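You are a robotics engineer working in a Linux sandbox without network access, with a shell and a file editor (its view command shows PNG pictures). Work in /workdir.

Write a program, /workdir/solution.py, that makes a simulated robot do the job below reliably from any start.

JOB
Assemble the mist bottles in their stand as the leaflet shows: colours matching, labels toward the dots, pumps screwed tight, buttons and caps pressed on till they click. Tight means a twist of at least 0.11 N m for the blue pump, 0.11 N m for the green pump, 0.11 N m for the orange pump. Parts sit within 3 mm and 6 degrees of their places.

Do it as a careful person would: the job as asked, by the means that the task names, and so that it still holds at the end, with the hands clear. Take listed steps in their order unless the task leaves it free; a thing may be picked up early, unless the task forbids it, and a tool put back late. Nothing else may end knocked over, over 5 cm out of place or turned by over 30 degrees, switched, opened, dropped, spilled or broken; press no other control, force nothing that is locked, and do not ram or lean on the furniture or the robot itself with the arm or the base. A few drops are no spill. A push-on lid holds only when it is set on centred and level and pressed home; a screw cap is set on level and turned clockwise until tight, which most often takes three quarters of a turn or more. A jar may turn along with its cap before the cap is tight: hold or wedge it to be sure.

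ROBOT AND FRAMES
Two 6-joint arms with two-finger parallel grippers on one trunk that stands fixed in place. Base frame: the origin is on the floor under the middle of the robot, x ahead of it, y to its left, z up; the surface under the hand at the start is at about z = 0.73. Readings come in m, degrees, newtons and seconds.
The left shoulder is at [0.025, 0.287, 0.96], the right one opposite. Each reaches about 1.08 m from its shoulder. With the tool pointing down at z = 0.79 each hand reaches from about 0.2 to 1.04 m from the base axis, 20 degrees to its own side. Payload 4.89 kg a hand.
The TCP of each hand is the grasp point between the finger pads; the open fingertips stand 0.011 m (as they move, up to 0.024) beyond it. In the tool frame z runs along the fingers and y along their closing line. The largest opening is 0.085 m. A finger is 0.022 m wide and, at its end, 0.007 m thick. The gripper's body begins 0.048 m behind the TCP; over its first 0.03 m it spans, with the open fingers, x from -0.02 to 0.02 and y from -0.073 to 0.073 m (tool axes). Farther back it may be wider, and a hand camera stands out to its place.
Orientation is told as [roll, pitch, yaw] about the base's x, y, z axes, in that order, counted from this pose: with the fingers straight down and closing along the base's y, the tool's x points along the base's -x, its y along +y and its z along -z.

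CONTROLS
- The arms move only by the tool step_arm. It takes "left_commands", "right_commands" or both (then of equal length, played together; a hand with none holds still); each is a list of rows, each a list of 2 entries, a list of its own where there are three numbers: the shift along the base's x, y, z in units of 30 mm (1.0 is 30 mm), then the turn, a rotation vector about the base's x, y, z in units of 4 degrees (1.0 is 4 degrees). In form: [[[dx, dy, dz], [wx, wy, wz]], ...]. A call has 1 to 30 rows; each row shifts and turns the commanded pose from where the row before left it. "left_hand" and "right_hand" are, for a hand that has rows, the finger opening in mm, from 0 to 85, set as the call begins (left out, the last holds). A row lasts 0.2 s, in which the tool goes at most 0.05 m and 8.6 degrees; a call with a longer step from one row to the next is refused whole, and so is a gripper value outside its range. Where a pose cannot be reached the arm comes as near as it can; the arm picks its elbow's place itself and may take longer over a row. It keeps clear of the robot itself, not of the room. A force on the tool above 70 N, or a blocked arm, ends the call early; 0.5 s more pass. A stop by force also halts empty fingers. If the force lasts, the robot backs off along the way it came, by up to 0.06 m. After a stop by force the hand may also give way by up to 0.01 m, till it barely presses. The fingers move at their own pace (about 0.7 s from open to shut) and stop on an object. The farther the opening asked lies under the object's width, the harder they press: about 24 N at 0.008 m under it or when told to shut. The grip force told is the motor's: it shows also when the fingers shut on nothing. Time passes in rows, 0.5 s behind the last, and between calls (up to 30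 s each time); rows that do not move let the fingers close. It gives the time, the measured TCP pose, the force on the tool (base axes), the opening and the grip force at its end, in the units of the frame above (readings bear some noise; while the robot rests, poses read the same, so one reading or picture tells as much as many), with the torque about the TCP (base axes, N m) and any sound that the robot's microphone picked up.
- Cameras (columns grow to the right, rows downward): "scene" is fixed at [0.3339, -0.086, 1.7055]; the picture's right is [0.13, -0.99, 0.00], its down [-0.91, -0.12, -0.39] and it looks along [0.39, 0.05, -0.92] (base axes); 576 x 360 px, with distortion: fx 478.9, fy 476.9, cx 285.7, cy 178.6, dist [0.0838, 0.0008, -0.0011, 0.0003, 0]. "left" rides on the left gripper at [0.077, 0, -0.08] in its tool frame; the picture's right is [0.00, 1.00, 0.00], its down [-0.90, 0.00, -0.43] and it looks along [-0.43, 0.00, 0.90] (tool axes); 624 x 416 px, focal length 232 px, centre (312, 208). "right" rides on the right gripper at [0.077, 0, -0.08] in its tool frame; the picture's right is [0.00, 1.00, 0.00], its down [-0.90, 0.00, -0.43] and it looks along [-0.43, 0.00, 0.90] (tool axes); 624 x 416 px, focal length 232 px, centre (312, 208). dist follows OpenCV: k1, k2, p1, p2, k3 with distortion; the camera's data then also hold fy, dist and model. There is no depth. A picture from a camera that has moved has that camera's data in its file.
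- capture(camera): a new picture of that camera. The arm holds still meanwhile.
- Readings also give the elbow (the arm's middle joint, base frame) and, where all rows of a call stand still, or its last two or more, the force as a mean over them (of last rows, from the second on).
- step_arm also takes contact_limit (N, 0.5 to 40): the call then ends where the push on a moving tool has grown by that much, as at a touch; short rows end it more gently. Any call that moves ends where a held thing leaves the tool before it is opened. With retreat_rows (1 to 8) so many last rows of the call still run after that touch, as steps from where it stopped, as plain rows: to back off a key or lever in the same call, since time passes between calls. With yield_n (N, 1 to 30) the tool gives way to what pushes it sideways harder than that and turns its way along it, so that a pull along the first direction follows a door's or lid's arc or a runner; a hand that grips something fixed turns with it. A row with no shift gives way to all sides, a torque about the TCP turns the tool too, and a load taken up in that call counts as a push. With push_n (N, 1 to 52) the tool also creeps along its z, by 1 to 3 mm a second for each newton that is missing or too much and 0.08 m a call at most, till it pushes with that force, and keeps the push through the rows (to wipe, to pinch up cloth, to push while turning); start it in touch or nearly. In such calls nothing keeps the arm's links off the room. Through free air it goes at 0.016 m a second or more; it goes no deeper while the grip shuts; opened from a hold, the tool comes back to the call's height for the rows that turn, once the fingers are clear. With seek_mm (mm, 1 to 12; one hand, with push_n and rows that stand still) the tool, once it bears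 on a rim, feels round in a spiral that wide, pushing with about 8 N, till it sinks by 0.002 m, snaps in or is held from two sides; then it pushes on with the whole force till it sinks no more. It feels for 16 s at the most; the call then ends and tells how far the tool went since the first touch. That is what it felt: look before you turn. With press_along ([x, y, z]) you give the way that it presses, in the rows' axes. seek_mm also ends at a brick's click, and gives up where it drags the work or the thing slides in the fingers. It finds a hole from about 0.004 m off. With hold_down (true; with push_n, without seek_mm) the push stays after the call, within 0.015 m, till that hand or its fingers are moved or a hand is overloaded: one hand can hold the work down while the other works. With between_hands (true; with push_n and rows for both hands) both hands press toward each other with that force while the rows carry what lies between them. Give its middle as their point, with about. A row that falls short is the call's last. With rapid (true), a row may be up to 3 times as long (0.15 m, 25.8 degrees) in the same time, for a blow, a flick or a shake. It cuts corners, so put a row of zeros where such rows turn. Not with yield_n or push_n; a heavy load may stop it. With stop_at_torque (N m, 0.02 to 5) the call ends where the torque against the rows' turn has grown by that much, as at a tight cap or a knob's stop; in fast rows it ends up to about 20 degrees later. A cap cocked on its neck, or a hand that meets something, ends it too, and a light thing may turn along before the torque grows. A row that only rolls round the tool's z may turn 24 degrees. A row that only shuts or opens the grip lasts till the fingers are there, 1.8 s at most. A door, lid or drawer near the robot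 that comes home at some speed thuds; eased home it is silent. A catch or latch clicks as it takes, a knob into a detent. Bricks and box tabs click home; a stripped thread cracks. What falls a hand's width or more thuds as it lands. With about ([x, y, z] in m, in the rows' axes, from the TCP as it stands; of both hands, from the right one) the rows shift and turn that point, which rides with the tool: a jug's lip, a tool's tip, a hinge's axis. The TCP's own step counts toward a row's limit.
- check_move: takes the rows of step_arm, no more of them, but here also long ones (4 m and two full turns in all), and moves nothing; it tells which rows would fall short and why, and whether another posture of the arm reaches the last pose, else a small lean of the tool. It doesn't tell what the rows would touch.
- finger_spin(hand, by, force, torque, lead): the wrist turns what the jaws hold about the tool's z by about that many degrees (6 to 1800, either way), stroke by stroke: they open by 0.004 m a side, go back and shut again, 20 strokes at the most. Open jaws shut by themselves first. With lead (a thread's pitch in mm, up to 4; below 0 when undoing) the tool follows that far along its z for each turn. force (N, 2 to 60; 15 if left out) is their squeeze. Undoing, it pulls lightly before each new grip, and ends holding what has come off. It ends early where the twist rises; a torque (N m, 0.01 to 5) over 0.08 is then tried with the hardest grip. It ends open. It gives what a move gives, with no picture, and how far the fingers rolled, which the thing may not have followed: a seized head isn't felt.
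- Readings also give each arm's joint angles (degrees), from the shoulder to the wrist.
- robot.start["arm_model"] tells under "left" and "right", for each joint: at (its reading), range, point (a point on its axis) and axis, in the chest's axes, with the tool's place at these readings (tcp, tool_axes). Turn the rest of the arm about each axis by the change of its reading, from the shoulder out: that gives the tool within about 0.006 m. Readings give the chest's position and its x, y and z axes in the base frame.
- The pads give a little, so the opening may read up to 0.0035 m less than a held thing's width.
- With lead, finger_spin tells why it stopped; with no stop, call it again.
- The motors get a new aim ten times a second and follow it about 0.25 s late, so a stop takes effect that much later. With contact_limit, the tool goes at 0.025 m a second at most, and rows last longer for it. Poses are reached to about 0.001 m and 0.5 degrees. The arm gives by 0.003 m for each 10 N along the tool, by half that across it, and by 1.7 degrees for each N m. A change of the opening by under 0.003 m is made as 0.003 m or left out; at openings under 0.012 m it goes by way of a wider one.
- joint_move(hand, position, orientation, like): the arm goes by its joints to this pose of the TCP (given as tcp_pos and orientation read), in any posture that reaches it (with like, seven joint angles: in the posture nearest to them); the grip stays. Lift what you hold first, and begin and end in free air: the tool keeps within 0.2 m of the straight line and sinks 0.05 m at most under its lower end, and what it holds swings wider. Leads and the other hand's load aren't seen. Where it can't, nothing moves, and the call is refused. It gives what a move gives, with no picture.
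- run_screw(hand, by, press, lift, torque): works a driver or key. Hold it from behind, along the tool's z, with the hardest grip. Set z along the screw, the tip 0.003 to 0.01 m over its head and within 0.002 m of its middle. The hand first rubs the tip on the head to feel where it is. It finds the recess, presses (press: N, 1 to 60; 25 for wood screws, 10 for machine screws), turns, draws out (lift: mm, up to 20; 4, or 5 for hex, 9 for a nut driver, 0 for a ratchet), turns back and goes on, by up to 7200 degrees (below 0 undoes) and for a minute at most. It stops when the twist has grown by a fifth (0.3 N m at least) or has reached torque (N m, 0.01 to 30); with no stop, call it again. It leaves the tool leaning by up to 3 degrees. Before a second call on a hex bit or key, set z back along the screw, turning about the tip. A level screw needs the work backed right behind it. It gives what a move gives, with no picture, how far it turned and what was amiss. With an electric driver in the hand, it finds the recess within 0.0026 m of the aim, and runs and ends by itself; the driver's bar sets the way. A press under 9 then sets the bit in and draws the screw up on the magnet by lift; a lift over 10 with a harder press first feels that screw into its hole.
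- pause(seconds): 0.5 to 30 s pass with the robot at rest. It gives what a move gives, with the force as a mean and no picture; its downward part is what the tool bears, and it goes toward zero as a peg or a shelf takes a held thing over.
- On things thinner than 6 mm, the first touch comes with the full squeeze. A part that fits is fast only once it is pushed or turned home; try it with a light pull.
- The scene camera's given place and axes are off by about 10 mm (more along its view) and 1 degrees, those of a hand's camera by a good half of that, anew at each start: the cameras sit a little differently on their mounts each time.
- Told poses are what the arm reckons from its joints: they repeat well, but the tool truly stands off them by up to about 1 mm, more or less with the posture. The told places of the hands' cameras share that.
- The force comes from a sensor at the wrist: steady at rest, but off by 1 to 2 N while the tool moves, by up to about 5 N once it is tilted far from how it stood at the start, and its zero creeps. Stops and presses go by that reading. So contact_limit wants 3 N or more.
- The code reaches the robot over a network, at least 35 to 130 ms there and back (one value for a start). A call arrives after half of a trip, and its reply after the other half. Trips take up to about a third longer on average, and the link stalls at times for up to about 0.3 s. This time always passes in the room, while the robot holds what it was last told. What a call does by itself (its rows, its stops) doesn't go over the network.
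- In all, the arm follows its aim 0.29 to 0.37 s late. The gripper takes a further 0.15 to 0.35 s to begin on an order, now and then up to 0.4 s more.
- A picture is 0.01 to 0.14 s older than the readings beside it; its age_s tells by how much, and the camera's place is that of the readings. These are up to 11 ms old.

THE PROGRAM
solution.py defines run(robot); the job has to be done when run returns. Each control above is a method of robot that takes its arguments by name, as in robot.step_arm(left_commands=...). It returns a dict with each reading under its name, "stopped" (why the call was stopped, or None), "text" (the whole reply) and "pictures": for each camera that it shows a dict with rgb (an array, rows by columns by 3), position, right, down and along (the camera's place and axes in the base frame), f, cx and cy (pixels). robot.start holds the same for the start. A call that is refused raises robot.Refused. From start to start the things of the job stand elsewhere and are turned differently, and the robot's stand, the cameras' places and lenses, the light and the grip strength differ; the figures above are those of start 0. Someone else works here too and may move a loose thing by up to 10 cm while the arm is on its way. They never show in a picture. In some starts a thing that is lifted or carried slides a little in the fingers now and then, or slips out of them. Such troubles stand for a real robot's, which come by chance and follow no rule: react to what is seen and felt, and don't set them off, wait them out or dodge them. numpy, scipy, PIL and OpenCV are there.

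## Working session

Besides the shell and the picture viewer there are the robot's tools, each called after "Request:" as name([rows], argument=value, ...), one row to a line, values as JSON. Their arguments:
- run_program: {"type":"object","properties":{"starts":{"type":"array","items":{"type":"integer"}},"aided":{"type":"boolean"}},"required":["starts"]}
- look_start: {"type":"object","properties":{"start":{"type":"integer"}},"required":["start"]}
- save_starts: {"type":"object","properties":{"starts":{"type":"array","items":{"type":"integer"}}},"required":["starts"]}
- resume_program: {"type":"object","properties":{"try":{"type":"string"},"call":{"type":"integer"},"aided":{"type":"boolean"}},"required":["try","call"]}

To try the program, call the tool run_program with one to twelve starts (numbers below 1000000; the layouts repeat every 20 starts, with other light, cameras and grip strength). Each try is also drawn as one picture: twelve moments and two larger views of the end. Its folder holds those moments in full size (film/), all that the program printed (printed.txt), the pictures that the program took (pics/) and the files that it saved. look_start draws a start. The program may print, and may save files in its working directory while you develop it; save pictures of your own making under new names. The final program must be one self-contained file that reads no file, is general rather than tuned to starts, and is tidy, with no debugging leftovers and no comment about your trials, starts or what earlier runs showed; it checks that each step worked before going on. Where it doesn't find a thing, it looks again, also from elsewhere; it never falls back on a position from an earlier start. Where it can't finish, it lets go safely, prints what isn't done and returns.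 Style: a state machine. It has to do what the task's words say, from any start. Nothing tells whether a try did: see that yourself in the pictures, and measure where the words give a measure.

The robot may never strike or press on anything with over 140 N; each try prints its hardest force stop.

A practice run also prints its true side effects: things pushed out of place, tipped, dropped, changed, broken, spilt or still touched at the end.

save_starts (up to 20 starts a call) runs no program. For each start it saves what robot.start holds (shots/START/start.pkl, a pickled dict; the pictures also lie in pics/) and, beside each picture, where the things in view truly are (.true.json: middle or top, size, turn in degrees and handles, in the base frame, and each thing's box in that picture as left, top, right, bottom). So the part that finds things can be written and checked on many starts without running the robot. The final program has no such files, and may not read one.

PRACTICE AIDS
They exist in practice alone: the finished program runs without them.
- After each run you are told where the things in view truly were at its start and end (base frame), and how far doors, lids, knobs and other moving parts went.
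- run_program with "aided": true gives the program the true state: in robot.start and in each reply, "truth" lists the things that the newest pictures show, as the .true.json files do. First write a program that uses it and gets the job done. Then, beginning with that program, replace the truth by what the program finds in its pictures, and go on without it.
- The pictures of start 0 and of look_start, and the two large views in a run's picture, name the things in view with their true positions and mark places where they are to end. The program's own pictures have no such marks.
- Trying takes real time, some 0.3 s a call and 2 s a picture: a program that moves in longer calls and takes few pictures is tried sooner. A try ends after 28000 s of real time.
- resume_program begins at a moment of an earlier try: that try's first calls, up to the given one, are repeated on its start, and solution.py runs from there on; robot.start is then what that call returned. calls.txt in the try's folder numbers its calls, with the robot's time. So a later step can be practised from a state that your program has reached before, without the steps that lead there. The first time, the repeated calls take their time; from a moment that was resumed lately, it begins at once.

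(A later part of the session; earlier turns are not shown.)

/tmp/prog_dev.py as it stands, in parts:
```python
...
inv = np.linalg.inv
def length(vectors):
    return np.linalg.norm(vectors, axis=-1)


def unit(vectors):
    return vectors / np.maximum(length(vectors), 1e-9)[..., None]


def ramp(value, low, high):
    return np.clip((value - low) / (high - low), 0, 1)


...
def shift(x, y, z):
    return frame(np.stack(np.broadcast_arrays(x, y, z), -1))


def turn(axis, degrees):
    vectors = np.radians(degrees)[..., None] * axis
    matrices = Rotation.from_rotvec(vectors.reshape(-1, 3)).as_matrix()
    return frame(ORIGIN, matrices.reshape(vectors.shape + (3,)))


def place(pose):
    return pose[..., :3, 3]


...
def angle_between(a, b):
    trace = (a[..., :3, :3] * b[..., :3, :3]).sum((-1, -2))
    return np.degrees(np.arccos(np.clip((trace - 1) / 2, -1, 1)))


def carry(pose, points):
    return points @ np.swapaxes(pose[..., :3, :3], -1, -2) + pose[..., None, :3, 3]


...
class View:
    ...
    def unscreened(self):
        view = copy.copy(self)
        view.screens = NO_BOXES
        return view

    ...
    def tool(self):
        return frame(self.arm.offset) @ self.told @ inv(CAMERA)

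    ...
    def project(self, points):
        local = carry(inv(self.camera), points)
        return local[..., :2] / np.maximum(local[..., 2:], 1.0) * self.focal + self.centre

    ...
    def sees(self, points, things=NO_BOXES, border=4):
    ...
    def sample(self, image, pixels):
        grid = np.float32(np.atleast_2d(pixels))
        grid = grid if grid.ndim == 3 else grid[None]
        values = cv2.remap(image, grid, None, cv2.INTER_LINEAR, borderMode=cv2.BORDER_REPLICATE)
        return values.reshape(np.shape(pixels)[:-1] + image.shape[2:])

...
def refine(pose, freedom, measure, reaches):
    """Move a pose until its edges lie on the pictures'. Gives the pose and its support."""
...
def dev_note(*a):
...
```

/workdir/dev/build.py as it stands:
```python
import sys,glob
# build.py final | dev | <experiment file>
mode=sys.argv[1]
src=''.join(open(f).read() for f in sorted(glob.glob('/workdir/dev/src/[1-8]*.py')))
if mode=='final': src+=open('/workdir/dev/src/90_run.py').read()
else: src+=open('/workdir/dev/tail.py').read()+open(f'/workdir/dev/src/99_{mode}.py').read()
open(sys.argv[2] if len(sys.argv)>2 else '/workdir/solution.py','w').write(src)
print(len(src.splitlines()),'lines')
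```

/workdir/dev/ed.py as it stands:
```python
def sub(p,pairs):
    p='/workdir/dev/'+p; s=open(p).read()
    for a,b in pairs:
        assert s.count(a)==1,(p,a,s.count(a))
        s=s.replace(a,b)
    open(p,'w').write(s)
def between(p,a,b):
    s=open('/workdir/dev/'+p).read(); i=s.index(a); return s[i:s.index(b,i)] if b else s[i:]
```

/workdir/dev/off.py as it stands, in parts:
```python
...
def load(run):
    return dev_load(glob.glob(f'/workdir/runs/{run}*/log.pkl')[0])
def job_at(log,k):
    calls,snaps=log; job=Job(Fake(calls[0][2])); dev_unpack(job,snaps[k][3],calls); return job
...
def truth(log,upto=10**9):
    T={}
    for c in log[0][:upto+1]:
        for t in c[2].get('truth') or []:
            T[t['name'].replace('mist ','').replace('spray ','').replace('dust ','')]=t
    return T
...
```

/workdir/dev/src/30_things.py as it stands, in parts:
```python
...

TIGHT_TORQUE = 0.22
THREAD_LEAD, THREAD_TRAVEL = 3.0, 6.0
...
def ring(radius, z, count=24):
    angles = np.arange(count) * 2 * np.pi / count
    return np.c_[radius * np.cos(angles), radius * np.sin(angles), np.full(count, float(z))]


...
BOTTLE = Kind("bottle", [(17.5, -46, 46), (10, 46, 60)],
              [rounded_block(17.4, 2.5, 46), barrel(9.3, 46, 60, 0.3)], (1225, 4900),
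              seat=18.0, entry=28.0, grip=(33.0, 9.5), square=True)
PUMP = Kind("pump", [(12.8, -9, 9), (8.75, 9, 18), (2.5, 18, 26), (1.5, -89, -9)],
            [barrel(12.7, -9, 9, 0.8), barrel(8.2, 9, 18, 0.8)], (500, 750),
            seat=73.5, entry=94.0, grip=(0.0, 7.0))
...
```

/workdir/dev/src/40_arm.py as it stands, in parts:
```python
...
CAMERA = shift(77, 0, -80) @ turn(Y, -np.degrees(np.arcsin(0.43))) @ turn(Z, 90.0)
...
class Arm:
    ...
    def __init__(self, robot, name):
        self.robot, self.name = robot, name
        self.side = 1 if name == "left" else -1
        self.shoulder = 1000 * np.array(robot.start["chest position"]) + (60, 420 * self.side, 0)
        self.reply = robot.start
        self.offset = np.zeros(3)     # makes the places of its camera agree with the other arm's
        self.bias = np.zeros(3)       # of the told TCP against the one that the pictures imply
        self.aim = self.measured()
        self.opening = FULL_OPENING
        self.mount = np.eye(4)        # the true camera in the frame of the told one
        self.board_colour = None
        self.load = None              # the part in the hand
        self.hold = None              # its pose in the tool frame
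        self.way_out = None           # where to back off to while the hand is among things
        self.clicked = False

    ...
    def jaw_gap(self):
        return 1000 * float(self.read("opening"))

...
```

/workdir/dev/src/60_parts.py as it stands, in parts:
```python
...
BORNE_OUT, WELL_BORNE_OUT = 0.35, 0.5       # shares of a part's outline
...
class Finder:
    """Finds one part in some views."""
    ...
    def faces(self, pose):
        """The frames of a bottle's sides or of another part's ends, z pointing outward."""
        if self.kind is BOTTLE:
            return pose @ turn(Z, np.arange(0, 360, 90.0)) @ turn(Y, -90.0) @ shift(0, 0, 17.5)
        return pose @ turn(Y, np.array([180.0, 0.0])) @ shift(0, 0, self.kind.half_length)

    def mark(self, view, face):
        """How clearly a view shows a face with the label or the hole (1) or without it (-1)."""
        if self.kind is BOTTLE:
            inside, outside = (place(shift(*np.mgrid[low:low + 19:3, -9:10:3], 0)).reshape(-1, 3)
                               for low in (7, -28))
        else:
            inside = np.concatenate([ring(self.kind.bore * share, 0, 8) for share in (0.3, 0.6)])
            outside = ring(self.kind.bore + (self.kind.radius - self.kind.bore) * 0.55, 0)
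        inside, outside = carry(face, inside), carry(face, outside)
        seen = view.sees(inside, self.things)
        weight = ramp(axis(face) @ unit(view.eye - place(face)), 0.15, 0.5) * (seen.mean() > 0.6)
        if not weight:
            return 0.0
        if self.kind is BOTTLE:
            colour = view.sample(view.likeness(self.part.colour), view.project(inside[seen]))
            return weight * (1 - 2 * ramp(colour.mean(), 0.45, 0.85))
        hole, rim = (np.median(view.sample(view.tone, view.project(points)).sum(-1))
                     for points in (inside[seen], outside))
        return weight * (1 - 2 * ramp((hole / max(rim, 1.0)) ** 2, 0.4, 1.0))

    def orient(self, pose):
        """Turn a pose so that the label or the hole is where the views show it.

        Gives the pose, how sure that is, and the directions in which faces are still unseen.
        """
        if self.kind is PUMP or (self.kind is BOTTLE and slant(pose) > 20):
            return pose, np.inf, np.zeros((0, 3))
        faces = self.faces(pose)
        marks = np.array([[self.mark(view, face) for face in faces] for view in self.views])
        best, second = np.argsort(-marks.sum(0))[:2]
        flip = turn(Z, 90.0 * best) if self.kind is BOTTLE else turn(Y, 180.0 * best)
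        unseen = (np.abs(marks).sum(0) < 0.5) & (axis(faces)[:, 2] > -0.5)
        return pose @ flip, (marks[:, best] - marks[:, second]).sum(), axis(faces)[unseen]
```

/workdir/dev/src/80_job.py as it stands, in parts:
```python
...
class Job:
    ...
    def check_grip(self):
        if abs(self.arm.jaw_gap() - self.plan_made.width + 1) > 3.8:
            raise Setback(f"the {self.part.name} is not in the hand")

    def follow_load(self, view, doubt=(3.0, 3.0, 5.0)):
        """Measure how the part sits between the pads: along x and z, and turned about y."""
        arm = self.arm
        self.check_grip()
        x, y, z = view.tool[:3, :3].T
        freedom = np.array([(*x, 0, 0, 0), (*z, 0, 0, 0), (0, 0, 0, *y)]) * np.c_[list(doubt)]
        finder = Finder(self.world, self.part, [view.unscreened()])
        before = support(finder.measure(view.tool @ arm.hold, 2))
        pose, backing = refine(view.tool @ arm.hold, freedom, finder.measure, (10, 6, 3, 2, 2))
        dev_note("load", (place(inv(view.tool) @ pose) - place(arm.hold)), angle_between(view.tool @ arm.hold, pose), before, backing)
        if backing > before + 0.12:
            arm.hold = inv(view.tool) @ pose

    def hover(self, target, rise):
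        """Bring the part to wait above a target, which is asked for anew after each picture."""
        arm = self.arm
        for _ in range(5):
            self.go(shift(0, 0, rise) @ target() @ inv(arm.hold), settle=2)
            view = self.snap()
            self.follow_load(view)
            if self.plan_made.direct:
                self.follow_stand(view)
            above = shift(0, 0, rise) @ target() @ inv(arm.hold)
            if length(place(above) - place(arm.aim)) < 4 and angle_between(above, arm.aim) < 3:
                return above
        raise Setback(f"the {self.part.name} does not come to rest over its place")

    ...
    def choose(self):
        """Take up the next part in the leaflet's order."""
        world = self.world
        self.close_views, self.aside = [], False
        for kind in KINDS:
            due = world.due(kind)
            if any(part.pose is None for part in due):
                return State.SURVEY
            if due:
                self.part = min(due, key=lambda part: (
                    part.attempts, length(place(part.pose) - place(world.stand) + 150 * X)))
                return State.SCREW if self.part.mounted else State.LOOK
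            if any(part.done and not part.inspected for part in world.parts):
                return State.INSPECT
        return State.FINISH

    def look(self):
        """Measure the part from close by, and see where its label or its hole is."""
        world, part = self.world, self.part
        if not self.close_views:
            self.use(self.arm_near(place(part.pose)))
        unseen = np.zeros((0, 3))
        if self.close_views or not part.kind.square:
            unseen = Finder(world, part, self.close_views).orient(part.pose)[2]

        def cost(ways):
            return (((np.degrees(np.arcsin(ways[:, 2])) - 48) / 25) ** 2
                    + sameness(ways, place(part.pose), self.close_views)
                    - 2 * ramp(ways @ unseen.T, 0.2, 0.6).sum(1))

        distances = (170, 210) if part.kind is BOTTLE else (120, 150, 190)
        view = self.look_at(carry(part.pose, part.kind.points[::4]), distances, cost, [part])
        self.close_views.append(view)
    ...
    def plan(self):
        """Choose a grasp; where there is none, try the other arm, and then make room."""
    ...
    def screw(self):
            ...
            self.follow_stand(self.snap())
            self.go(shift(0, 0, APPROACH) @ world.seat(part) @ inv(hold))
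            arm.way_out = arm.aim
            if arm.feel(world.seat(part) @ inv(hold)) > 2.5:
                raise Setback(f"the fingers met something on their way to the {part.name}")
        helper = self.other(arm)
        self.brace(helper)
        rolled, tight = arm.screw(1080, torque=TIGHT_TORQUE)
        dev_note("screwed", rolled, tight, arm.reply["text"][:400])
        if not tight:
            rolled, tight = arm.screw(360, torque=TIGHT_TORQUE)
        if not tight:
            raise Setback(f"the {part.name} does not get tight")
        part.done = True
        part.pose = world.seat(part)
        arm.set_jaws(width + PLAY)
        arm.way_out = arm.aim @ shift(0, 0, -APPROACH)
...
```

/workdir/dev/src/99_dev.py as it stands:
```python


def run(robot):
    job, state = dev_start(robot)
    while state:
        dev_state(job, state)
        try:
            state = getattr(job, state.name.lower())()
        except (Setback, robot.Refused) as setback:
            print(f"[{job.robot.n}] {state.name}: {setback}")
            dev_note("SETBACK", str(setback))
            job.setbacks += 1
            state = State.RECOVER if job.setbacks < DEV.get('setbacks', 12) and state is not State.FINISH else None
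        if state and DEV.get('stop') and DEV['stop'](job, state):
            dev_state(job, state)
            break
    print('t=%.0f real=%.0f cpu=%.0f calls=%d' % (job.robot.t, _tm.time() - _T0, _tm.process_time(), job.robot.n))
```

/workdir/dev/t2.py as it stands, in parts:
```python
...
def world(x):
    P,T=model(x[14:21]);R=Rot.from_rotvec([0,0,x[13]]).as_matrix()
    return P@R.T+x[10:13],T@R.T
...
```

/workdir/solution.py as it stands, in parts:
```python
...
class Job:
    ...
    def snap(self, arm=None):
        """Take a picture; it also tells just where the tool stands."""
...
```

View /workdir/dev/m.png

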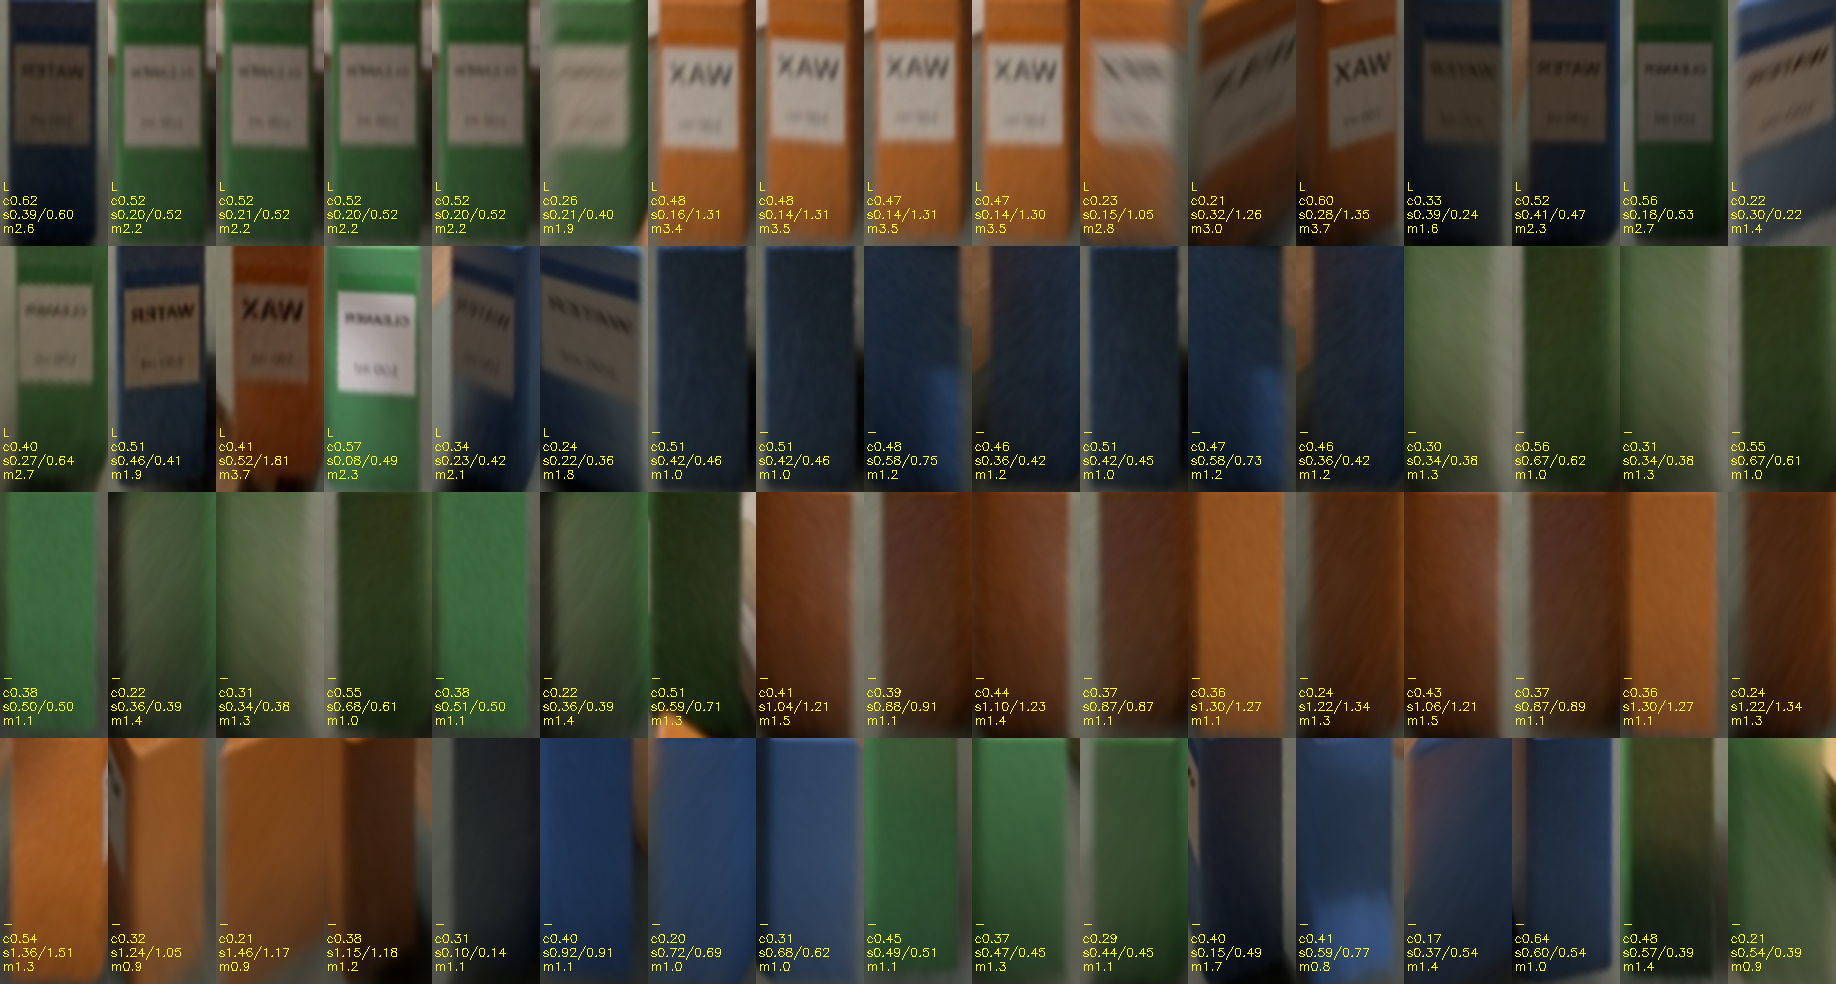

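```bash
cd /workdir/dev; python - <<'E'
from ed import *
p='src/60_parts.py'
sub(p,[(between(p,'    def mark','    def orient'),'''    def mark(self, view, face):
        """How clearly a view shows a face with the label or the hole (1) or without it (-1)."""
        def brightness(points, blend):
            points = carry(face, points)
            seen = view.sees(points, self.things)
            if seen.mean() < 0.5:
                return np.nan
            return np.log(np.median(blend(view.sample(view.tone, view.project(points[seen])) ** 2 + 2,
                                          axis=-1)))

        kind, weight = self.kind, ramp(axis(face) @ unit(view.eye - place(face)), 0.15, 0.4)
        if kind is BOTTLE:
            strip = place(shift(*np.mgrid[-1:2, -10:11:2], 0)).reshape(-1, 3)
            steps = [brightness(strip + X * (edge + inward), np.min)
                     - brightness(strip + X * (edge - inward), np.min)
                     for edge, inward in zip(LABEL_SPAN, (4, -4))]
            clear = ramp(np.array(steps), 0.12, 0.42)
        else:
            hole = np.concatenate([ring(kind.bore * share, 0, 8) for share in (0.3, 0.6)])
            rim = ring(0.45 * kind.bore + 0.55 * kind.radius, 0)
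            clear = ramp(np.array([brightness(rim, np.sum) - brightness(hole, np.sum)]), 0.1, 0.7)
        return weight * np.nan_to_num(2 * clear - 1).mean()

'''),
("marks = np.array([[self.mark(view, face) for face in faces] for view in self.views])","marks = np.array([[self.mark(view, face) for view in self.views] for face in faces]).T")])
sub('src/30_things.py',[('TIGHT_TORQUE =','LABEL_SPAN = (-8.6, 29.5)     # along a bottle\nTIGHT_TORQUE =')])
p='src/80_job.py'
sub(p,[('if any(part.done and not part.inspected for part in world.parts):','if any(part.kind is kind and part.done and not part.inspected for part in world.parts):'),
('''        unseen = np.zeros((0, 3))
        if self.close_views or not part.kind.square:
            unseen = Finder(world, part, self.close_views).orient(part.pose)[2]
''','''        unseen = Finder(world, part, self.close_views).orient(part.pose)[2]
'''),
(between(p,'    def follow_load','    def hover'),'''    def sight_load(self, view, hold):
        """How the part seems to sit between the pads: along x and z, and turned about y."""
        x, y, z = view.tool[:3, :3].T
        freedom = np.array([(*(3 * x), 0, 0, 0), (*(3 * z), 0, 0, 0), (0, 0, 0, *(5 * y))])
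        finder = Finder(self.world, self.part, [view.unscreened()])
        pose, backing = refine(view.tool @ hold, freedom, finder.measure, (10, 6, 3, 2, 2))
        return inv(view.tool) @ pose, backing

    def follow_load(self, view):
        """Notice whether the part has slid in the fingers."""
        arm = self.arm
        self.check_grip()
        seen, backing = self.sight_load(view, arm.seen_hold)
        across = length(np.cross(place(seen - arm.seen_hold), unit(place(seen) - place(CAMERA))))
        dev_note("load", place(seen - arm.seen_hold), angle_between(seen, arm.seen_hold), across, backing)
        if backing > BORNE_OUT and (across > 1.0 or angle_between(seen, arm.seen_hold) > 5):
            print(f"The {self.part.name} has slid in the fingers.")
            arm.hold, arm.seen_hold = seen @ inv(arm.seen_hold) @ arm.hold, seen

'''),
('''        self.follow_load(view)
        arm.way_out = arm.aim @ shift(0, 0, -plan.draw)''','''        arm.seen_hold, backing = self.sight_load(view, arm.hold)
        dev_note("taken", place(arm.seen_hold - arm.hold), angle_between(arm.seen_hold, arm.hold), backing, arm.jaw_gap())
        arm.way_out = arm.aim @ shift(0, 0, -plan.draw)'''),
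('''dev_note("screwed", rolled, tight, arm.reply["text"][:400])''','''dev_note("screwed", rolled, tight)'''),
])
sub('src/40_arm.py',[('''        self.way_out = None           # where''','''        self.seen_hold = None         # the same as the camera last showed it
        self.way_out = None           # where''')])
E
cat > t23.py <<'E'
from off import *
for run in sys.argv[1:]:
    log=load(run);T=truth(log,30)
    for k,s in enumerate(log[1]):
        if s[1]!=('PLAN' if run>='012' else 'LOOK'): continue
        job=job_at(log,k);p=job.part;t=T[p.name]
        if not job.close_views or p.kind is PUMP or length((place(p.pose)-1000*np.array(t['centre']))[:2])>4: continue
        f=Finder(job.world,p,job.close_views)
        if p.kind is BOTTLE and t['tilt']>5: continue
        pose,sure,_=f.orient(p.pose)
        true=turn(Z,float(t['yaw']))@turn(X,-float(t['tilt']))@turn(Z,90.)
        ok=axis(pose,0 if p.kind is BOTTLE else 2)@axis(true,0 if p.kind is BOTTLE else 2)
        print(run[4:],p.name,t['tilt'],'ok %.1f sure %.2f'%(ok,sure),np.array([[f.mark(v,fc) for v in f.views] for fc in f.faces(pose)]).round(1).tolist())
E
python t23.py 012 011_start2 011_start9 011_start16 011_start4; python - <<'E'
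import pickle
s=pickle.load(open('/workdir/shots/0/start.pkl','rb'))
print([j['range'] for j in s['arm_model']['right']['joints']] if 'joints' in s['arm_model']['right'] else s['arm_model']['right'])
E
grep -n finger_spin ../runs/012_start0/calls.txt
```

```text
 blue bottle 0 ok 1.0 sure 2.00 [[-0.0, -0.0, 1.0], [-1.0, 0.0, -0.0], [-0.0, -1.0, 0.0], [-0.0, -1.0, -0.0]]
 green bottle 0 ok 1.0 sure 2.36 [[1.0, -0.0, -0.0, 0.4], [-0.0, -0.0, -0.9, 0.0], [-0.0, -0.7, -0.3, -0.0], [-0.0, -1.0, -0.0, -1.0]]
 orange bottle 0 ok 1.0 sure 2.19 [[1.0, -0.0, -0.0, 0.3], [-0.0, -0.0, -0.8, -1.0], [-0.0, -1.0, -0.4, 0.0], [-0.0, -0.9, -0.0, -0.0]]
start2 green cap 90 ok 1.0 sure 2.00 [[1.0, -0.0, -0.0], [-0.0, -1.0, -0.0]]
start2 green button 90 ok -1.0 sure 2.00 [[-0.0, 1.0, -0.0], [-1.0, -0.0, -0.0]]
start2 orange button 0 ok 1.0 sure 2.73 [[-0.0, -0.0, -0.0], [-0.7, -1.0, -1.0]]
start2 blue cap 90 ok -1.0 sure 1.02 [[1.0, -0.0, -0.0], [-0.0, -0.0, -0.0]]
start2 blue button 0 ok 1.0 sure 3.00 [[-0.0, -0.0, -0.0], [-1.0, -1.0, -1.0]]
start2 orange bottle 0 ok 1.0 sure 1.49 [[0.2, -0.0, 1.0], [-0.0, -0.9, -0.0], [-0.0, -0.2, 0.0], [-0.7, -0.0, -0.0]]
start2 blue bottle 0 ok 1.0 sure 2.36 [[0.7, -0.0, 1.0], [-0.6, -0.0, -0.0], [-0.0, -1.0, -0.0], [-0.0, -0.2, -0.7]]
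start9 green button 180 ok 1.0 sure 3.00 [[1.0, 1.0, 1.0], [-0.0, -0.0, -0.0]]
start9 green cap 62 ok 0.6 sure 0.25 [[-0.3, -0.0, -0.0], [-0.0, -0.0, -0.5]]
start9 blue button 0 ok 1.0 sure 3.00 [[-0.0, -0.0, -0.0], [-1.0, -1.0, -1.0]]
start9 orange cap 90 ok -1.0 sure 1.09 [[-0.0, 1.0, -0.4], [-0.5, -0.0, -0.0]]
start9 blue cap 90 ok -1.0 sure 0.76 [[-0.0, 1.0, -0.0], [0.2, -0.0, -0.0]]
start9 green bottle 0 ok 1.0 sure 1.57 [[-0.0, 1.0, -0.0], [-1.0, -0.0, -0.0], [-0.0, -0.0, -0.9], [-0.0, -0.0, -0.6]]
start9 orange button 0 ok 1.0 sure 3.00 [[-0.0, -0.0, -0.0], [-1.0, -1.0, -1.0]]
start9 blue bottle 0 ok 1.0 sure 1.06 [[0.2, -0.0, 0.0], [-0.0, -1.0, -0.0], [-0.0, -0.1, -1.0], [-0.9, -0.0, -0.0]]
start16 blue button 135 ok -0.4 sure 2.00 [[-0.0, -0.0, 0.0], [0.0, -1.0, -1.0]]
start16 orange cap 90 ok -0.0 sure 1.54 [[-0.0, 1.0, -0.0], [-0.5, -0.0, -0.0]]
start16 orange button 0 ok 1.0 sure 3.00 [[-0.0, -0.0, -0.0], [-1.0, -1.0, -1.0]]
start16 green button 0 ok 1.0 sure 3.00 [[-0.0, -0.0, -0.0], [-1.0, -1.0, -1.0]]
start16 green bottle 0 ok 1.0 sure 1.22 [[-0.0, 1.0, -0.0], [-0.0, -0.0, -1.0], [-1.0, -0.0, -0.0], [-0.0, -0.2, -0.0]]
start16 blue bottle 0 ok 1.0 sure 1.00 [[1.0, -0.0, -0.0], [-0.0, -0.0, -0.9], [0.0, -1.0, -0.0], [-0.0, -0.0, -0.0]]
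start16 orange bottle 0 ok 1.0 sure 1.67 [[-0.0, 1.0, -0.0], [-1.0, -0.0, -0.0], [-0.0, 0.0, -1.0], [-0.0, -0.2, -0.5]]
start4 blue button 0 ok 1.0 sure 3.00 [[-0.0, -0.0, -0.0], [-1.0, -1.0, -1.0]]
start4 orange cap 90 ok 1.0 sure 1.00 [[0.1, -0.0, -0.1], [-0.0, -1.0, -0.0]]
start4 green button 0 ok 1.0 sure 3.00 [[-0.0, -0.0, -0.0], [-1.0, -1.0, -1.0]]
start4 green bottle 0 ok 1.0 sure 1.95 [[-0.0, -0.0, 1.0], [-0.0, -0.9, -0.1], [-0.0, -1.0, -0.0], [-1.0, -0.0, -0.0]]
start4 blue bottle 0 ok 1.0 sure 1.51 [[0.7, -0.0, 0.3], [-0.0, -0.0, -1.0], [-0.0, -1.0, -0.0], [-0.4, -0.0, 0.0]]
{'at': [-12.3, 3.57, 0.0, 107.4, 110.91, 89.98, -12.3], 'range': [[-170.0, 170.0], [-95.0, 112.0], [0.0, 0.0], [2.0, 164.0], [-66.0, 273.0], [-170.0, 170.0], [-175.0, 175.0]], 'point': [[0.06, -0.42, 0.0], [0.0894, -0.2852, 0.0], [0.0894, -0.2852, 0.0], [0.0873, -0.4188, 0.4242], [0.445, -0.4968, 0.2839], [0.472, -0.3727, 0.2839], [0.5696, -0.3939, 0.1838]], 'axis': [[0.0, 0.0, 1.0], [0.213, 0.9771, 0.0], [0.0, 0.0, 0.0], [0.213, 0.9771, 0.0], [-0.213, -0.9771, 0.0], [-0.9771, 0.213, 0.0011], [-0.001, 0.0005, -1.0]], 'slides': [False, False, False, False, False, False, False], 'tcp': [0.5695, -0.3938, 0.0417], 'tool_axes': [[-1.0, -0.0001, 0.001], [-0.0001, 1.0, 0.0005], [-0.001, 0.0005, -1.0]]}
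138:138 372.8 s finger_spin
166:166 501.1 s finger_spin
182:182 601.0 s finger_spin
```

```bash
cd /workdir/dev; cat > res.py <<'E'
# res.py RUN CALL [mode] [STATE]: build solution.py that resumes from the state snapshot at that call
from off import *
import base64,subprocess
log=load(sys.argv[1]);n=int(sys.argv[2]);mode=sys.argv[3] if len(sys.argv)>3 else 'dev'
s=[s for s in log[1] if s[2]==n][-1];snap=s[3];snap['job']['views']=snap['job']['views'][-1:]
pics={v[1]:(None,None,{'pictures':log[0][v[1]][2]['pictures']}) for v in snap['job']['views']+snap['job']['close_views'] if v[1] and v[1]<len(log[0])}
subprocess.run([sys.executable,'build.py',mode])
state=sys.argv[4] if len(sys.argv)>4 else s[1]
open('/workdir/solution.py','a').write('\nDEV["resume"]=%r\n'%base64.b64encode(pickle.dumps((snap,pics,state))))
print(state,n)
E
python - <<'E'
from ed import *
sub('src/99_dev.py',[("except (Setback, robot.Refused) as setback:\n","except Exception as setback:\n            if not isinstance(setback, Setback):\n                import traceback; print(traceback.format_exc()[-600:]); job.setbacks += 3\n")])
E
python res.py 012 188
```

```text
1919 lines
LOOK 188
```

Request:
resume_program(try="runs/012_start0", call=188, aided=true)

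```text
start 0: the program ran to its end; ended at 1016 s after 226 calls; force stops 0; side effects: none; picture: runs/013_start0/film.png
truly, at the start (base frame, m): blue mist bottle middle [0.744, 0.267, 0.795], turned 159.0 degrees; green mist bottle middle [0.85, 0.142, 0.795], turned -95.0 degrees; orange mist bottle middle [0.826, 0.228, 0.795], turned -68.0 degrees; blue pump middle [0.8, -0.28, 0.807], turned -90.0 degrees; blue spray button middle [0.595, -0.036, 0.749], turned 77.0 degrees; blue dust cap middle [0.56, -0.362, 0.741], turned -92.0 degrees; green pump middle [0.8, -0.17, 0.807], turned -90.0 degrees; green spray button middle [0.873, -0.325, 0.749], turned -97.0 degrees; green dust cap middle [0.585, -0.255, 0.753], turned 88.0 degrees; orange pump middle [0.8, -0.225, 0.807], turned -90.0 degrees; orange spray button middle [0.635, -0.288, 0.749], turned -135.0 degrees; orange dust cap middle [0.728, -0.289, 0.753], turned 173.0 degrees; bottle stand middle [0.669, 0.0, 0.76], turned -90.0 degrees; mist bottle board middle [0.715, 0.0, 0.78], turned -90.0 degrees
truly, at the end (base frame, m): blue mist bottle middle [0.674, 0.063, 0.803], turned -91.0 degrees; green mist bottle middle [0.675, 0.001, 0.803], turned -89.0 degrees; orange mist bottle middle [0.675, -0.06, 0.803], turned -89.0 degrees; blue pump middle [0.674, 0.063, 0.82], turned -83.0 degrees; blue spray button middle [0.674, 0.063, 0.877], turned 94.0 degrees; blue dust cap middle [0.674, 0.063, 0.875], turned 179.0 degrees; green pump middle [0.675, 0.001, 0.82], turned -120.0 degrees; green dust cap middle [0.675, 0.001, 0.875], turned 156.0 degrees; orange pump middle [0.675, -0.06, 0.82], turned -136.0 degrees; orange spray button middle [0.675, -0.06, 0.877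], turned -128.0 degrees; orange dust cap middle [0.675, -0.06, 0.875], turned -150.0 degrees
[68] PICK: the green cap is not in the hand
The green cap is not where it was seen.
All three bottles are assembled.
t=1016 real=1205 cpu=28 calls=226
```

```bash
cd /workdir; cut -c1-250 runs/013*/notes.txt
```

```text
[0] t=0 real=783 cpu=1 LOOK blue button right
    [2] look [595.83 -36.59 748.4 ] 0.0 0.87 1.0
[2] t=613 real=786 cpu=2 LOOK blue button right
    [4] look [595.31 -36.79 748.82] 0.0 0.87 2.0
[4] t=619 real=792 cpu=2 PLAN blue button right
[4] t=619 real=793 cpu=3 PICK blue button right
    [6] before [0.27 0.31 0.  ] 0.0 0.77
    [10] taken [ 0.82 -0.   -0.35] 0.38 0.54 13.6
[11] t=633 real=804 cpu=3 FIT blue button right
    [13] load [ 0.45  0.   -0.34] 0.14 0.13 0.38
    [14] TRUE aim error [-1.  0.] z err -0.05 tilt 0 yaw 93.0 -90.0 stand err [0.19 0.18 0.05]
    [16] call step_arm snap stopped in row 2 (right hand): the force on the tool changed by as much as was asked; the commanded pose now lies on the row's line, as far along as the tool got
    [16] lowered 2.7 [-0.4  0.  -0.1] True
[18] t=644 real=817 cpu=3 CHOOSE blue button right
[18] t=644 real=817 cpu=3 LOOK orange button right
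    [20] look [ 636.19 -288.19  748.07] 0.0 0.81 1.0
[20] t=647 real=821 cpu=4 LOOK orange button right
    [22] look [ 635.91 -288.48  748.45] 0.0 0.73 2.0
[22] t=653 real=825 cpu=5 PLAN orange button right
[22] t=653 real=825 cpu=5 PICK orange button right
    [24] before [-0.14 -0.13  0.  ] 0.0 0.71
    [28] taken [ 0.63  0.   -0.95] 0.19 0.66 13.9
[29] t=664 real=834 cpu=5 FIT orange button right
    [31] load [ 0.22 -0.   -0.04] 0.68 0.15 0.6
    [32] TRUE aim error [-1.  0.] z err 0.87 tilt 0 yaw -123.0 -90.0 stand err [ 0.43 -0.24  0.13]
    [34] lowered 2.74 [-0.1 -0.5  1.6] False
    [35] call step_arm snap None
[37] t=677 real=849 cpu=5 CHOOSE orange button right
[37] t=677 real=849 cpu=5 LOOK green button right
    [39] look [ 873.36 -325.39  748.71] 0.0 0.86 1.0
[39] t=681 real=853 cpu=6 LOOK green button right
    [41] look [ 873.41 -325.45  748.78] 0.0 0.74 2.0
[41] t=687 real=858 cpu=6 PLAN green button right
[41] t=687 real=858 cpu=6 PICK green button right
    [43] before [0.35 0.31 0.  ] 0.0 0.82
    [47] taken [ 0.55  0.   -0.48] 1.53 0.68 13.9
[48] t=697 real=867 cpu=7 FIT green button right
    [50] load [ 0.52  0.   -0.22] 0.56 0.28 0.34
    [51] TRUE aim error [0. 0.] z err 0.11 tilt 0 yaw -75.0 -90.0 stand err [ 0.44 -0.12 -0.11]
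    [53] call step_arm snap stopped in row 2 (right hand): the force on the tool changed by as much as was asked; the commanded pose now lies on the row's line, as far along as the tool got
    [54] lowered 0.0 [-0.3  0.1  3.4] True
[56] t=710 real=882 cpu=7 CHOOSE green button right
[56] t=710 real=882 cpu=7 INSPECT green button right
    [58] inspect blue button [0.18 0.11 0.34] 0.77 1
    [58] inspect green button [0.5  0.06 0.45] 0.65 1
    [58] inspect orange button [0.66 0.06 0.53] 0.81 1
[58] t=713 real=884 cpu=7 CHOOSE green button right
[58] t=713 real=884 cpu=7 LOOK green cap right
    [60] look [ 583.7  -254.26  752.54] 90.0 0.82 1.0
[60] t=716 real=887 cpu=8 LOOK green cap right
    [62] look [ 583.22 -254.8   752.85] 90.0 0.87 2.0
[62] t=720 real=891 cpu=8 PLAN green cap right
[62] t=720 real=891 cpu=9 PICK green cap right
    [65] before [0.06 0.71 0.  ] 0.56 0.81
    [68] SETBACK the green cap is not in the hand
[68] t=730 real=898 cpu=9 RECOVER green cap right
[70] t=732 real=900 cpu=9 CHOOSE green cap right
[70] t=732 real=900 cpu=9 LOOK orange cap right
    [72] look [ 727.77 -292.13  752.89] 90.0 0.85 1.0
[72] t=735 real=902 cpu=9 LOOK orange cap right
    [74] look [ 728.03 -292.08  752.66] 90.0 0.86 1.14
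[74] t=740 real=908 cpu=10 PLAN orange cap right
[74] t=740 real=908 cpu=10 PICK orange cap right
    [76] before [0.37 0.44 0.  ] 0.04 0.81
    [80] taken [ 0.05  0.   -0.25] 0.13 0.55 21.1
[81] t=754 real=921 cpu=11 SET_DOWN orange cap right
    [82] load [ 0.33  0.   -0.87] 1.77 0.28 0.56
    [84] load [-0.34 -0.    0.09] 1.71 0.21 0.72
    [87] set down 2.55
[89] t=764 real=934 cpu=11 LOOK orange cap right
    [91] look [ 675.8  -278.88  752.57] 90.0 0.74 1.0
[91] t=766 real=937 cpu=11 LOOK orange cap right
    [93] look [ 676.11 -279.51  752.69] 90.0 0.8 2.0
[93] t=773 real=943 cpu=12 PLAN orange cap right
[93] t=773 real=944 cpu=13 PICK orange cap right
    [95] before [0.46 0.14 0.  ] 1.21 0.84
    [99] taken [ 0.71 -0.   -1.1 ] 1.76 0.76 21.1
[100] t=786 real=954 cpu=13 SET_DOWN orange cap right
    [101] load [ 0.12 -0.   -0.16] 0.04 0.01 0.78
    [103] load [ 0.02  0.   -0.18] 1.4 0.1 0.66
    [106] set down 2.6
[108] t=798 real=969 cpu=13 LOOK orange cap right
    [110] look [ 675.24 -279.9   756.61] 0.0 0.86 1.0
[110] t=800 real=971 cpu=14 LOOK orange cap right
    [112] look [ 675.95 -280.04  755.87] 0.0 0.86 2.0
[112] t=807 real=976 cpu=15 PLAN orange cap right
[112] t=807 real=977 cpu=15 PICK orange cap right
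    [114] before [-0.46  0.31  0.  ] 0.0 0.81
    [118] taken [ 0.41 -0.   -0.87] 1.66 0.7 21.1
[119] t=820 real=986 cpu=16 FIT orange cap right
    [121] load [ 0.48  0.   -0.38] 0.72 0.14 0.66
    [122] TRUE aim error [0. 0.] z err -0.03 tilt 0 yaw -150.0 -90.0 stand err [ 0.45 -0.24  0.03]
    [124] lowered 2.5 [ 0.1 -0.7  1.2] False
    [125] call step_arm snap None
[127] t=835 real=1008 cpu=16 CHOOSE orange cap right
[127] t=835 real=1008 cpu=16 LOOK blue cap right
    [129] look [ 560.54 -361.99  741.33] 90.0 0.79 0.33
[129] t=839 real=1011 cpu=16 LOOK blue cap right
    [131] look [ 561.01 -362.18  740.91] 90.0 0.73 1.36
[131] t=845 real=1017 cpu=17 PLAN blue cap right
[131] t=845 real=1017 cpu=18 PICK blue cap right
    [133] before [-0.35 -0.14  0.  ] 0.53 0.76
    [137] taken [ 0.32  0.   -2.29] 1.81 0.6 22.1
[138] t=857 real=1027 cpu=18 SET_DOWN blue cap right
    [139] load [ 0.28  0.   -0.5 ] 2.67 0.1 0.59
    [141] load [ 0.46  0.   -0.64] 2.17 0.05 0.6
    [144] set down 0.0
[146] t=867 real=1040 cpu=18 LOOK blue cap right
    [148] look [ 675.68 -277.75  753.08] 90.0 0.85 0.5
[148] t=869 real=1043 cpu=18 LOOK blue cap right
    [150] look [ 676.16 -277.81  752.58] 90.0 0.86 1.51
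[150] t=874 real=1048 cpu=19 PLAN blue cap right
[150] t=874 real=1049 cpu=19 PICK blue cap right
    [152] before [1.14 0.18 0.  ] 0.83 0.85
    [156] taken [ 1.21 -0.   -2.12] 1.44 0.77 21.8
[157] t=886 real=1059 cpu=20 SET_DOWN blue cap right
    [158] load [ 0.36  0.   -0.88] 1.53 0.26 0.77
    [160] load [ 0.28  0.   -0.48] 0.58 0.08 0.71
    [163] set down 2.3
[165] t=899 real=1077 cpu=20 LOOK blue cap right
    [167] look [ 675.55 -280.5   756.17] 0.0 0.87 1.0
[167] t=903 real=1081 cpu=20 LOOK blue cap right
    [169] look [ 675.73 -280.7   755.96] 0.0 0.87 2.0
[169] t=907 real=1086 cpu=21 PLAN blue cap right
[169] t=907 real=1086 cpu=22 PICK blue cap right
    [171] before [-0.76  0.    0.  ] 0.0 0.79
    [175] taken [ 0.66  0.   -1.24] 2.3 0.72 21.8
[176] t=920 real=1097 cpu=22 FIT blue cap right
    [178] load [ 0.42  0.   -0.31] 0.64 0.14 0.6
    [179] TRUE aim error [0. 1.] z err -0.05 tilt 1 yaw 174.0 -90.0 stand err [ 0.15 -0.15  0.05]
    [180] lowered 0.0 [-0.1 -0.5  3.8] False
    [181] call step_arm snap None
[183] t=935 real=1118 cpu=22 CHOOSE blue cap right
[183] t=935 real=1118 cpu=22 LOOK green cap right
[185] t=940 real=1122 cpu=23 CHOOSE green cap right
[185] t=940 real=1122 cpu=23 LOOK green cap right
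    [187] look [ 615.09 -159.38  753.72] 90.0 0.85 1.0
[187] t=943 real=1125 cpu=24 LOOK green cap right
    [189] look [ 615.49 -159.63  752.72] 90.0 0.83 2.0
[189] t=950 real=1131 cpu=24 PLAN green cap right
[189] t=950 real=1132 cpu=25 PICK green cap right
    [191] before [0.13 0.46 0.  ] 0.61 0.8
    [195] taken [-0.13 -0.   -1.64] 0.59 0.69 22.1
[196] t=964 real=1144 cpu=25 SET_DOWN green cap right
    [197] load [ 1.39  0.   -1.52] 2.53 0.16 0.76
    [199] load [ 0.55  0.   -0.61] 1.29 0.06 0.71
    [202] set down 3.12
[204] t=976 real=1162 cpu=25 LOOK green cap right
    [206] look [ 616.44 -180.65  756.25] 0.0 0.85 1.0
[206] t=980 real=1165 cpu=26 LOOK green cap right
    [208] look [ 616.32 -180.69  756.37] 0.0 0.9 2.0
[208] t=983 real=1168 cpu=26 PLAN green cap right
[208] t=983 real=1168 cpu=27 PICK green cap right
    [210] before [-0.39 -0.29  0.  ] 0.0 0.83
    [214] taken [ 0.38  0.   -0.56] 1.65 0.67 21.8
[215] t=994 real=1177 cpu=27 FIT green cap right
    [217] load [ 0.5  0.  -0.4] 1.32 0.15 0.59
    [218] TRUE aim error [0. 1.] z err -0.1 tilt 0 yaw 159.0 -90.0 stand err [ 0.36 -0.03  0.1 ]
    [220] lowered 2.87 [-0.3 -0.2  1.3] False
    [221] call step_arm snap None
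[223] t=1010 real=1199 cpu=27 CHOOSE green cap right
[223] t=1010 real=1199 cpu=27 INSPECT green cap right
    [225] inspect blue cap [ 0.27  0.27 -0.07] 0.76 1
    [225] inspect green cap [0.2  0.31 0.28] 0.71 1
    [225] inspect orange cap [ 1.65  0.18 -0.17] 0.81 1
[225] t=1012 real=1202 cpu=27 CHOOSE green cap right
[225] t=1012 real=1202 cpu=28 FINISH green cap right
```

```bash
cd /workdir; ls; ls dev dev/src runs; wc -l dev/src/*; cat dev/build.py dev/res.py dev/ed.py; nproc
```

```text
dev
pics
runs
shots
solution.py
start0
dev:
all.txt
base.py
build.py
ed.py
lg.py
list.py
m.png
m2.png
mont.py
off.py
res.py
sheet.py
sheet_left0.png
sheet_left1.png
sheet_left2.png
sheet_right0.png
sheet_right1.png
sheet_right2.png
sheet_scene0.png
sheet_scene1.png
sheet_scene2.png
src
t1.py
t10.py
t11.py
t12.py
t13.py
t14.py
t15.py
t16.py
t17.py
t18.py
t19.py
t2.py
t20.py
t21.py
t22.py
t23.py
t3.py
t4.py
t5.py
t6.py
tail.py

dev/src:
10_head.py
20_geometry.py
30_things.py
40_arm.py
50_vision.py
60_parts.py
70_planning.py
80_job.py
99_collect.py
99_dev.py

runs:
002_start1
003_start0
004_start0
005_start0
006_start0
007_start0
008_start0
010_start0
011_start16
011_start2
011_start4
011_start9
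012_start0
013_start0
   20 dev/src/10_head.py
  120 dev/src/20_geometry.py
  168 dev/src/30_things.py
  186 dev/src/40_arm.py
  314 dev/src/50_vision.py
  193 dev/src/60_parts.py
  261 dev/src/70_planning.py
  517 dev/src/80_job.py
   31 dev/src/99_collect.py
   19 dev/src/99_dev.py
 1829 total
import sys,glob
# build.py final | dev | <experiment file>
mode=sys.argv[1]
src=''.join(open(f).read() for f in sorted(glob.glob('/workdir/dev/src/[1-8]*.py')))
if mode=='final': src+=open('/workdir/dev/src/90_run.py').read()
else: src+=open('/workdir/dev/tail.py').read()+open(f'/workdir/dev/src/99_{mode}.py').read()
open(sys.argv[2] if len(sys.argv)>2 else '/workdir/solution.py','w').write(src)
print(len(src.splitlines()),'lines')
# res.py RUN CALL [mode] [STATE]: build solution.py that resumes from the state snapshot at that call
from off import *
import base64,subprocess
log=load(sys.argv[1]);n=int(sys.argv[2]);mode=sys.argv[3] if len(sys.argv)>3 else 'dev'
s=[s for s in log[1] if s[2]==n][-1];snap=s[3];snap['job']['views']=snap['job']['views'][-1:]
pics={v[1]:(None,None,{'pictures':log[0][v[1]][2]['pictures']}) for v in snap['job']['views']+snap['job']['close_views'] if v[1] and v[1]<len(log[0])}
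subprocess.run([sys.executable,'build.py',mode])
state=sys.argv[4] if len(sys.argv)>4 else s[1]
open('/workdir/solution.py','a').write('\nDEV["resume"]=%r\n'%base64.b64encode(pickle.dumps((snap,pics,state))))
print(state,n)
def sub(p,pairs):
    p='/workdir/dev/'+p; s=open(p).read()
    for a,b in pairs:
        assert s.count(a)==1,(p,a,s.count(a))
        s=s.replace(a,b)
    open(p,'w').write(s)
def between(p,a,b):
    s=open('/workdir/dev/'+p).read(); i=s.index(a); return s[i:s.index(b,i)] if b else s[i:]
2
```

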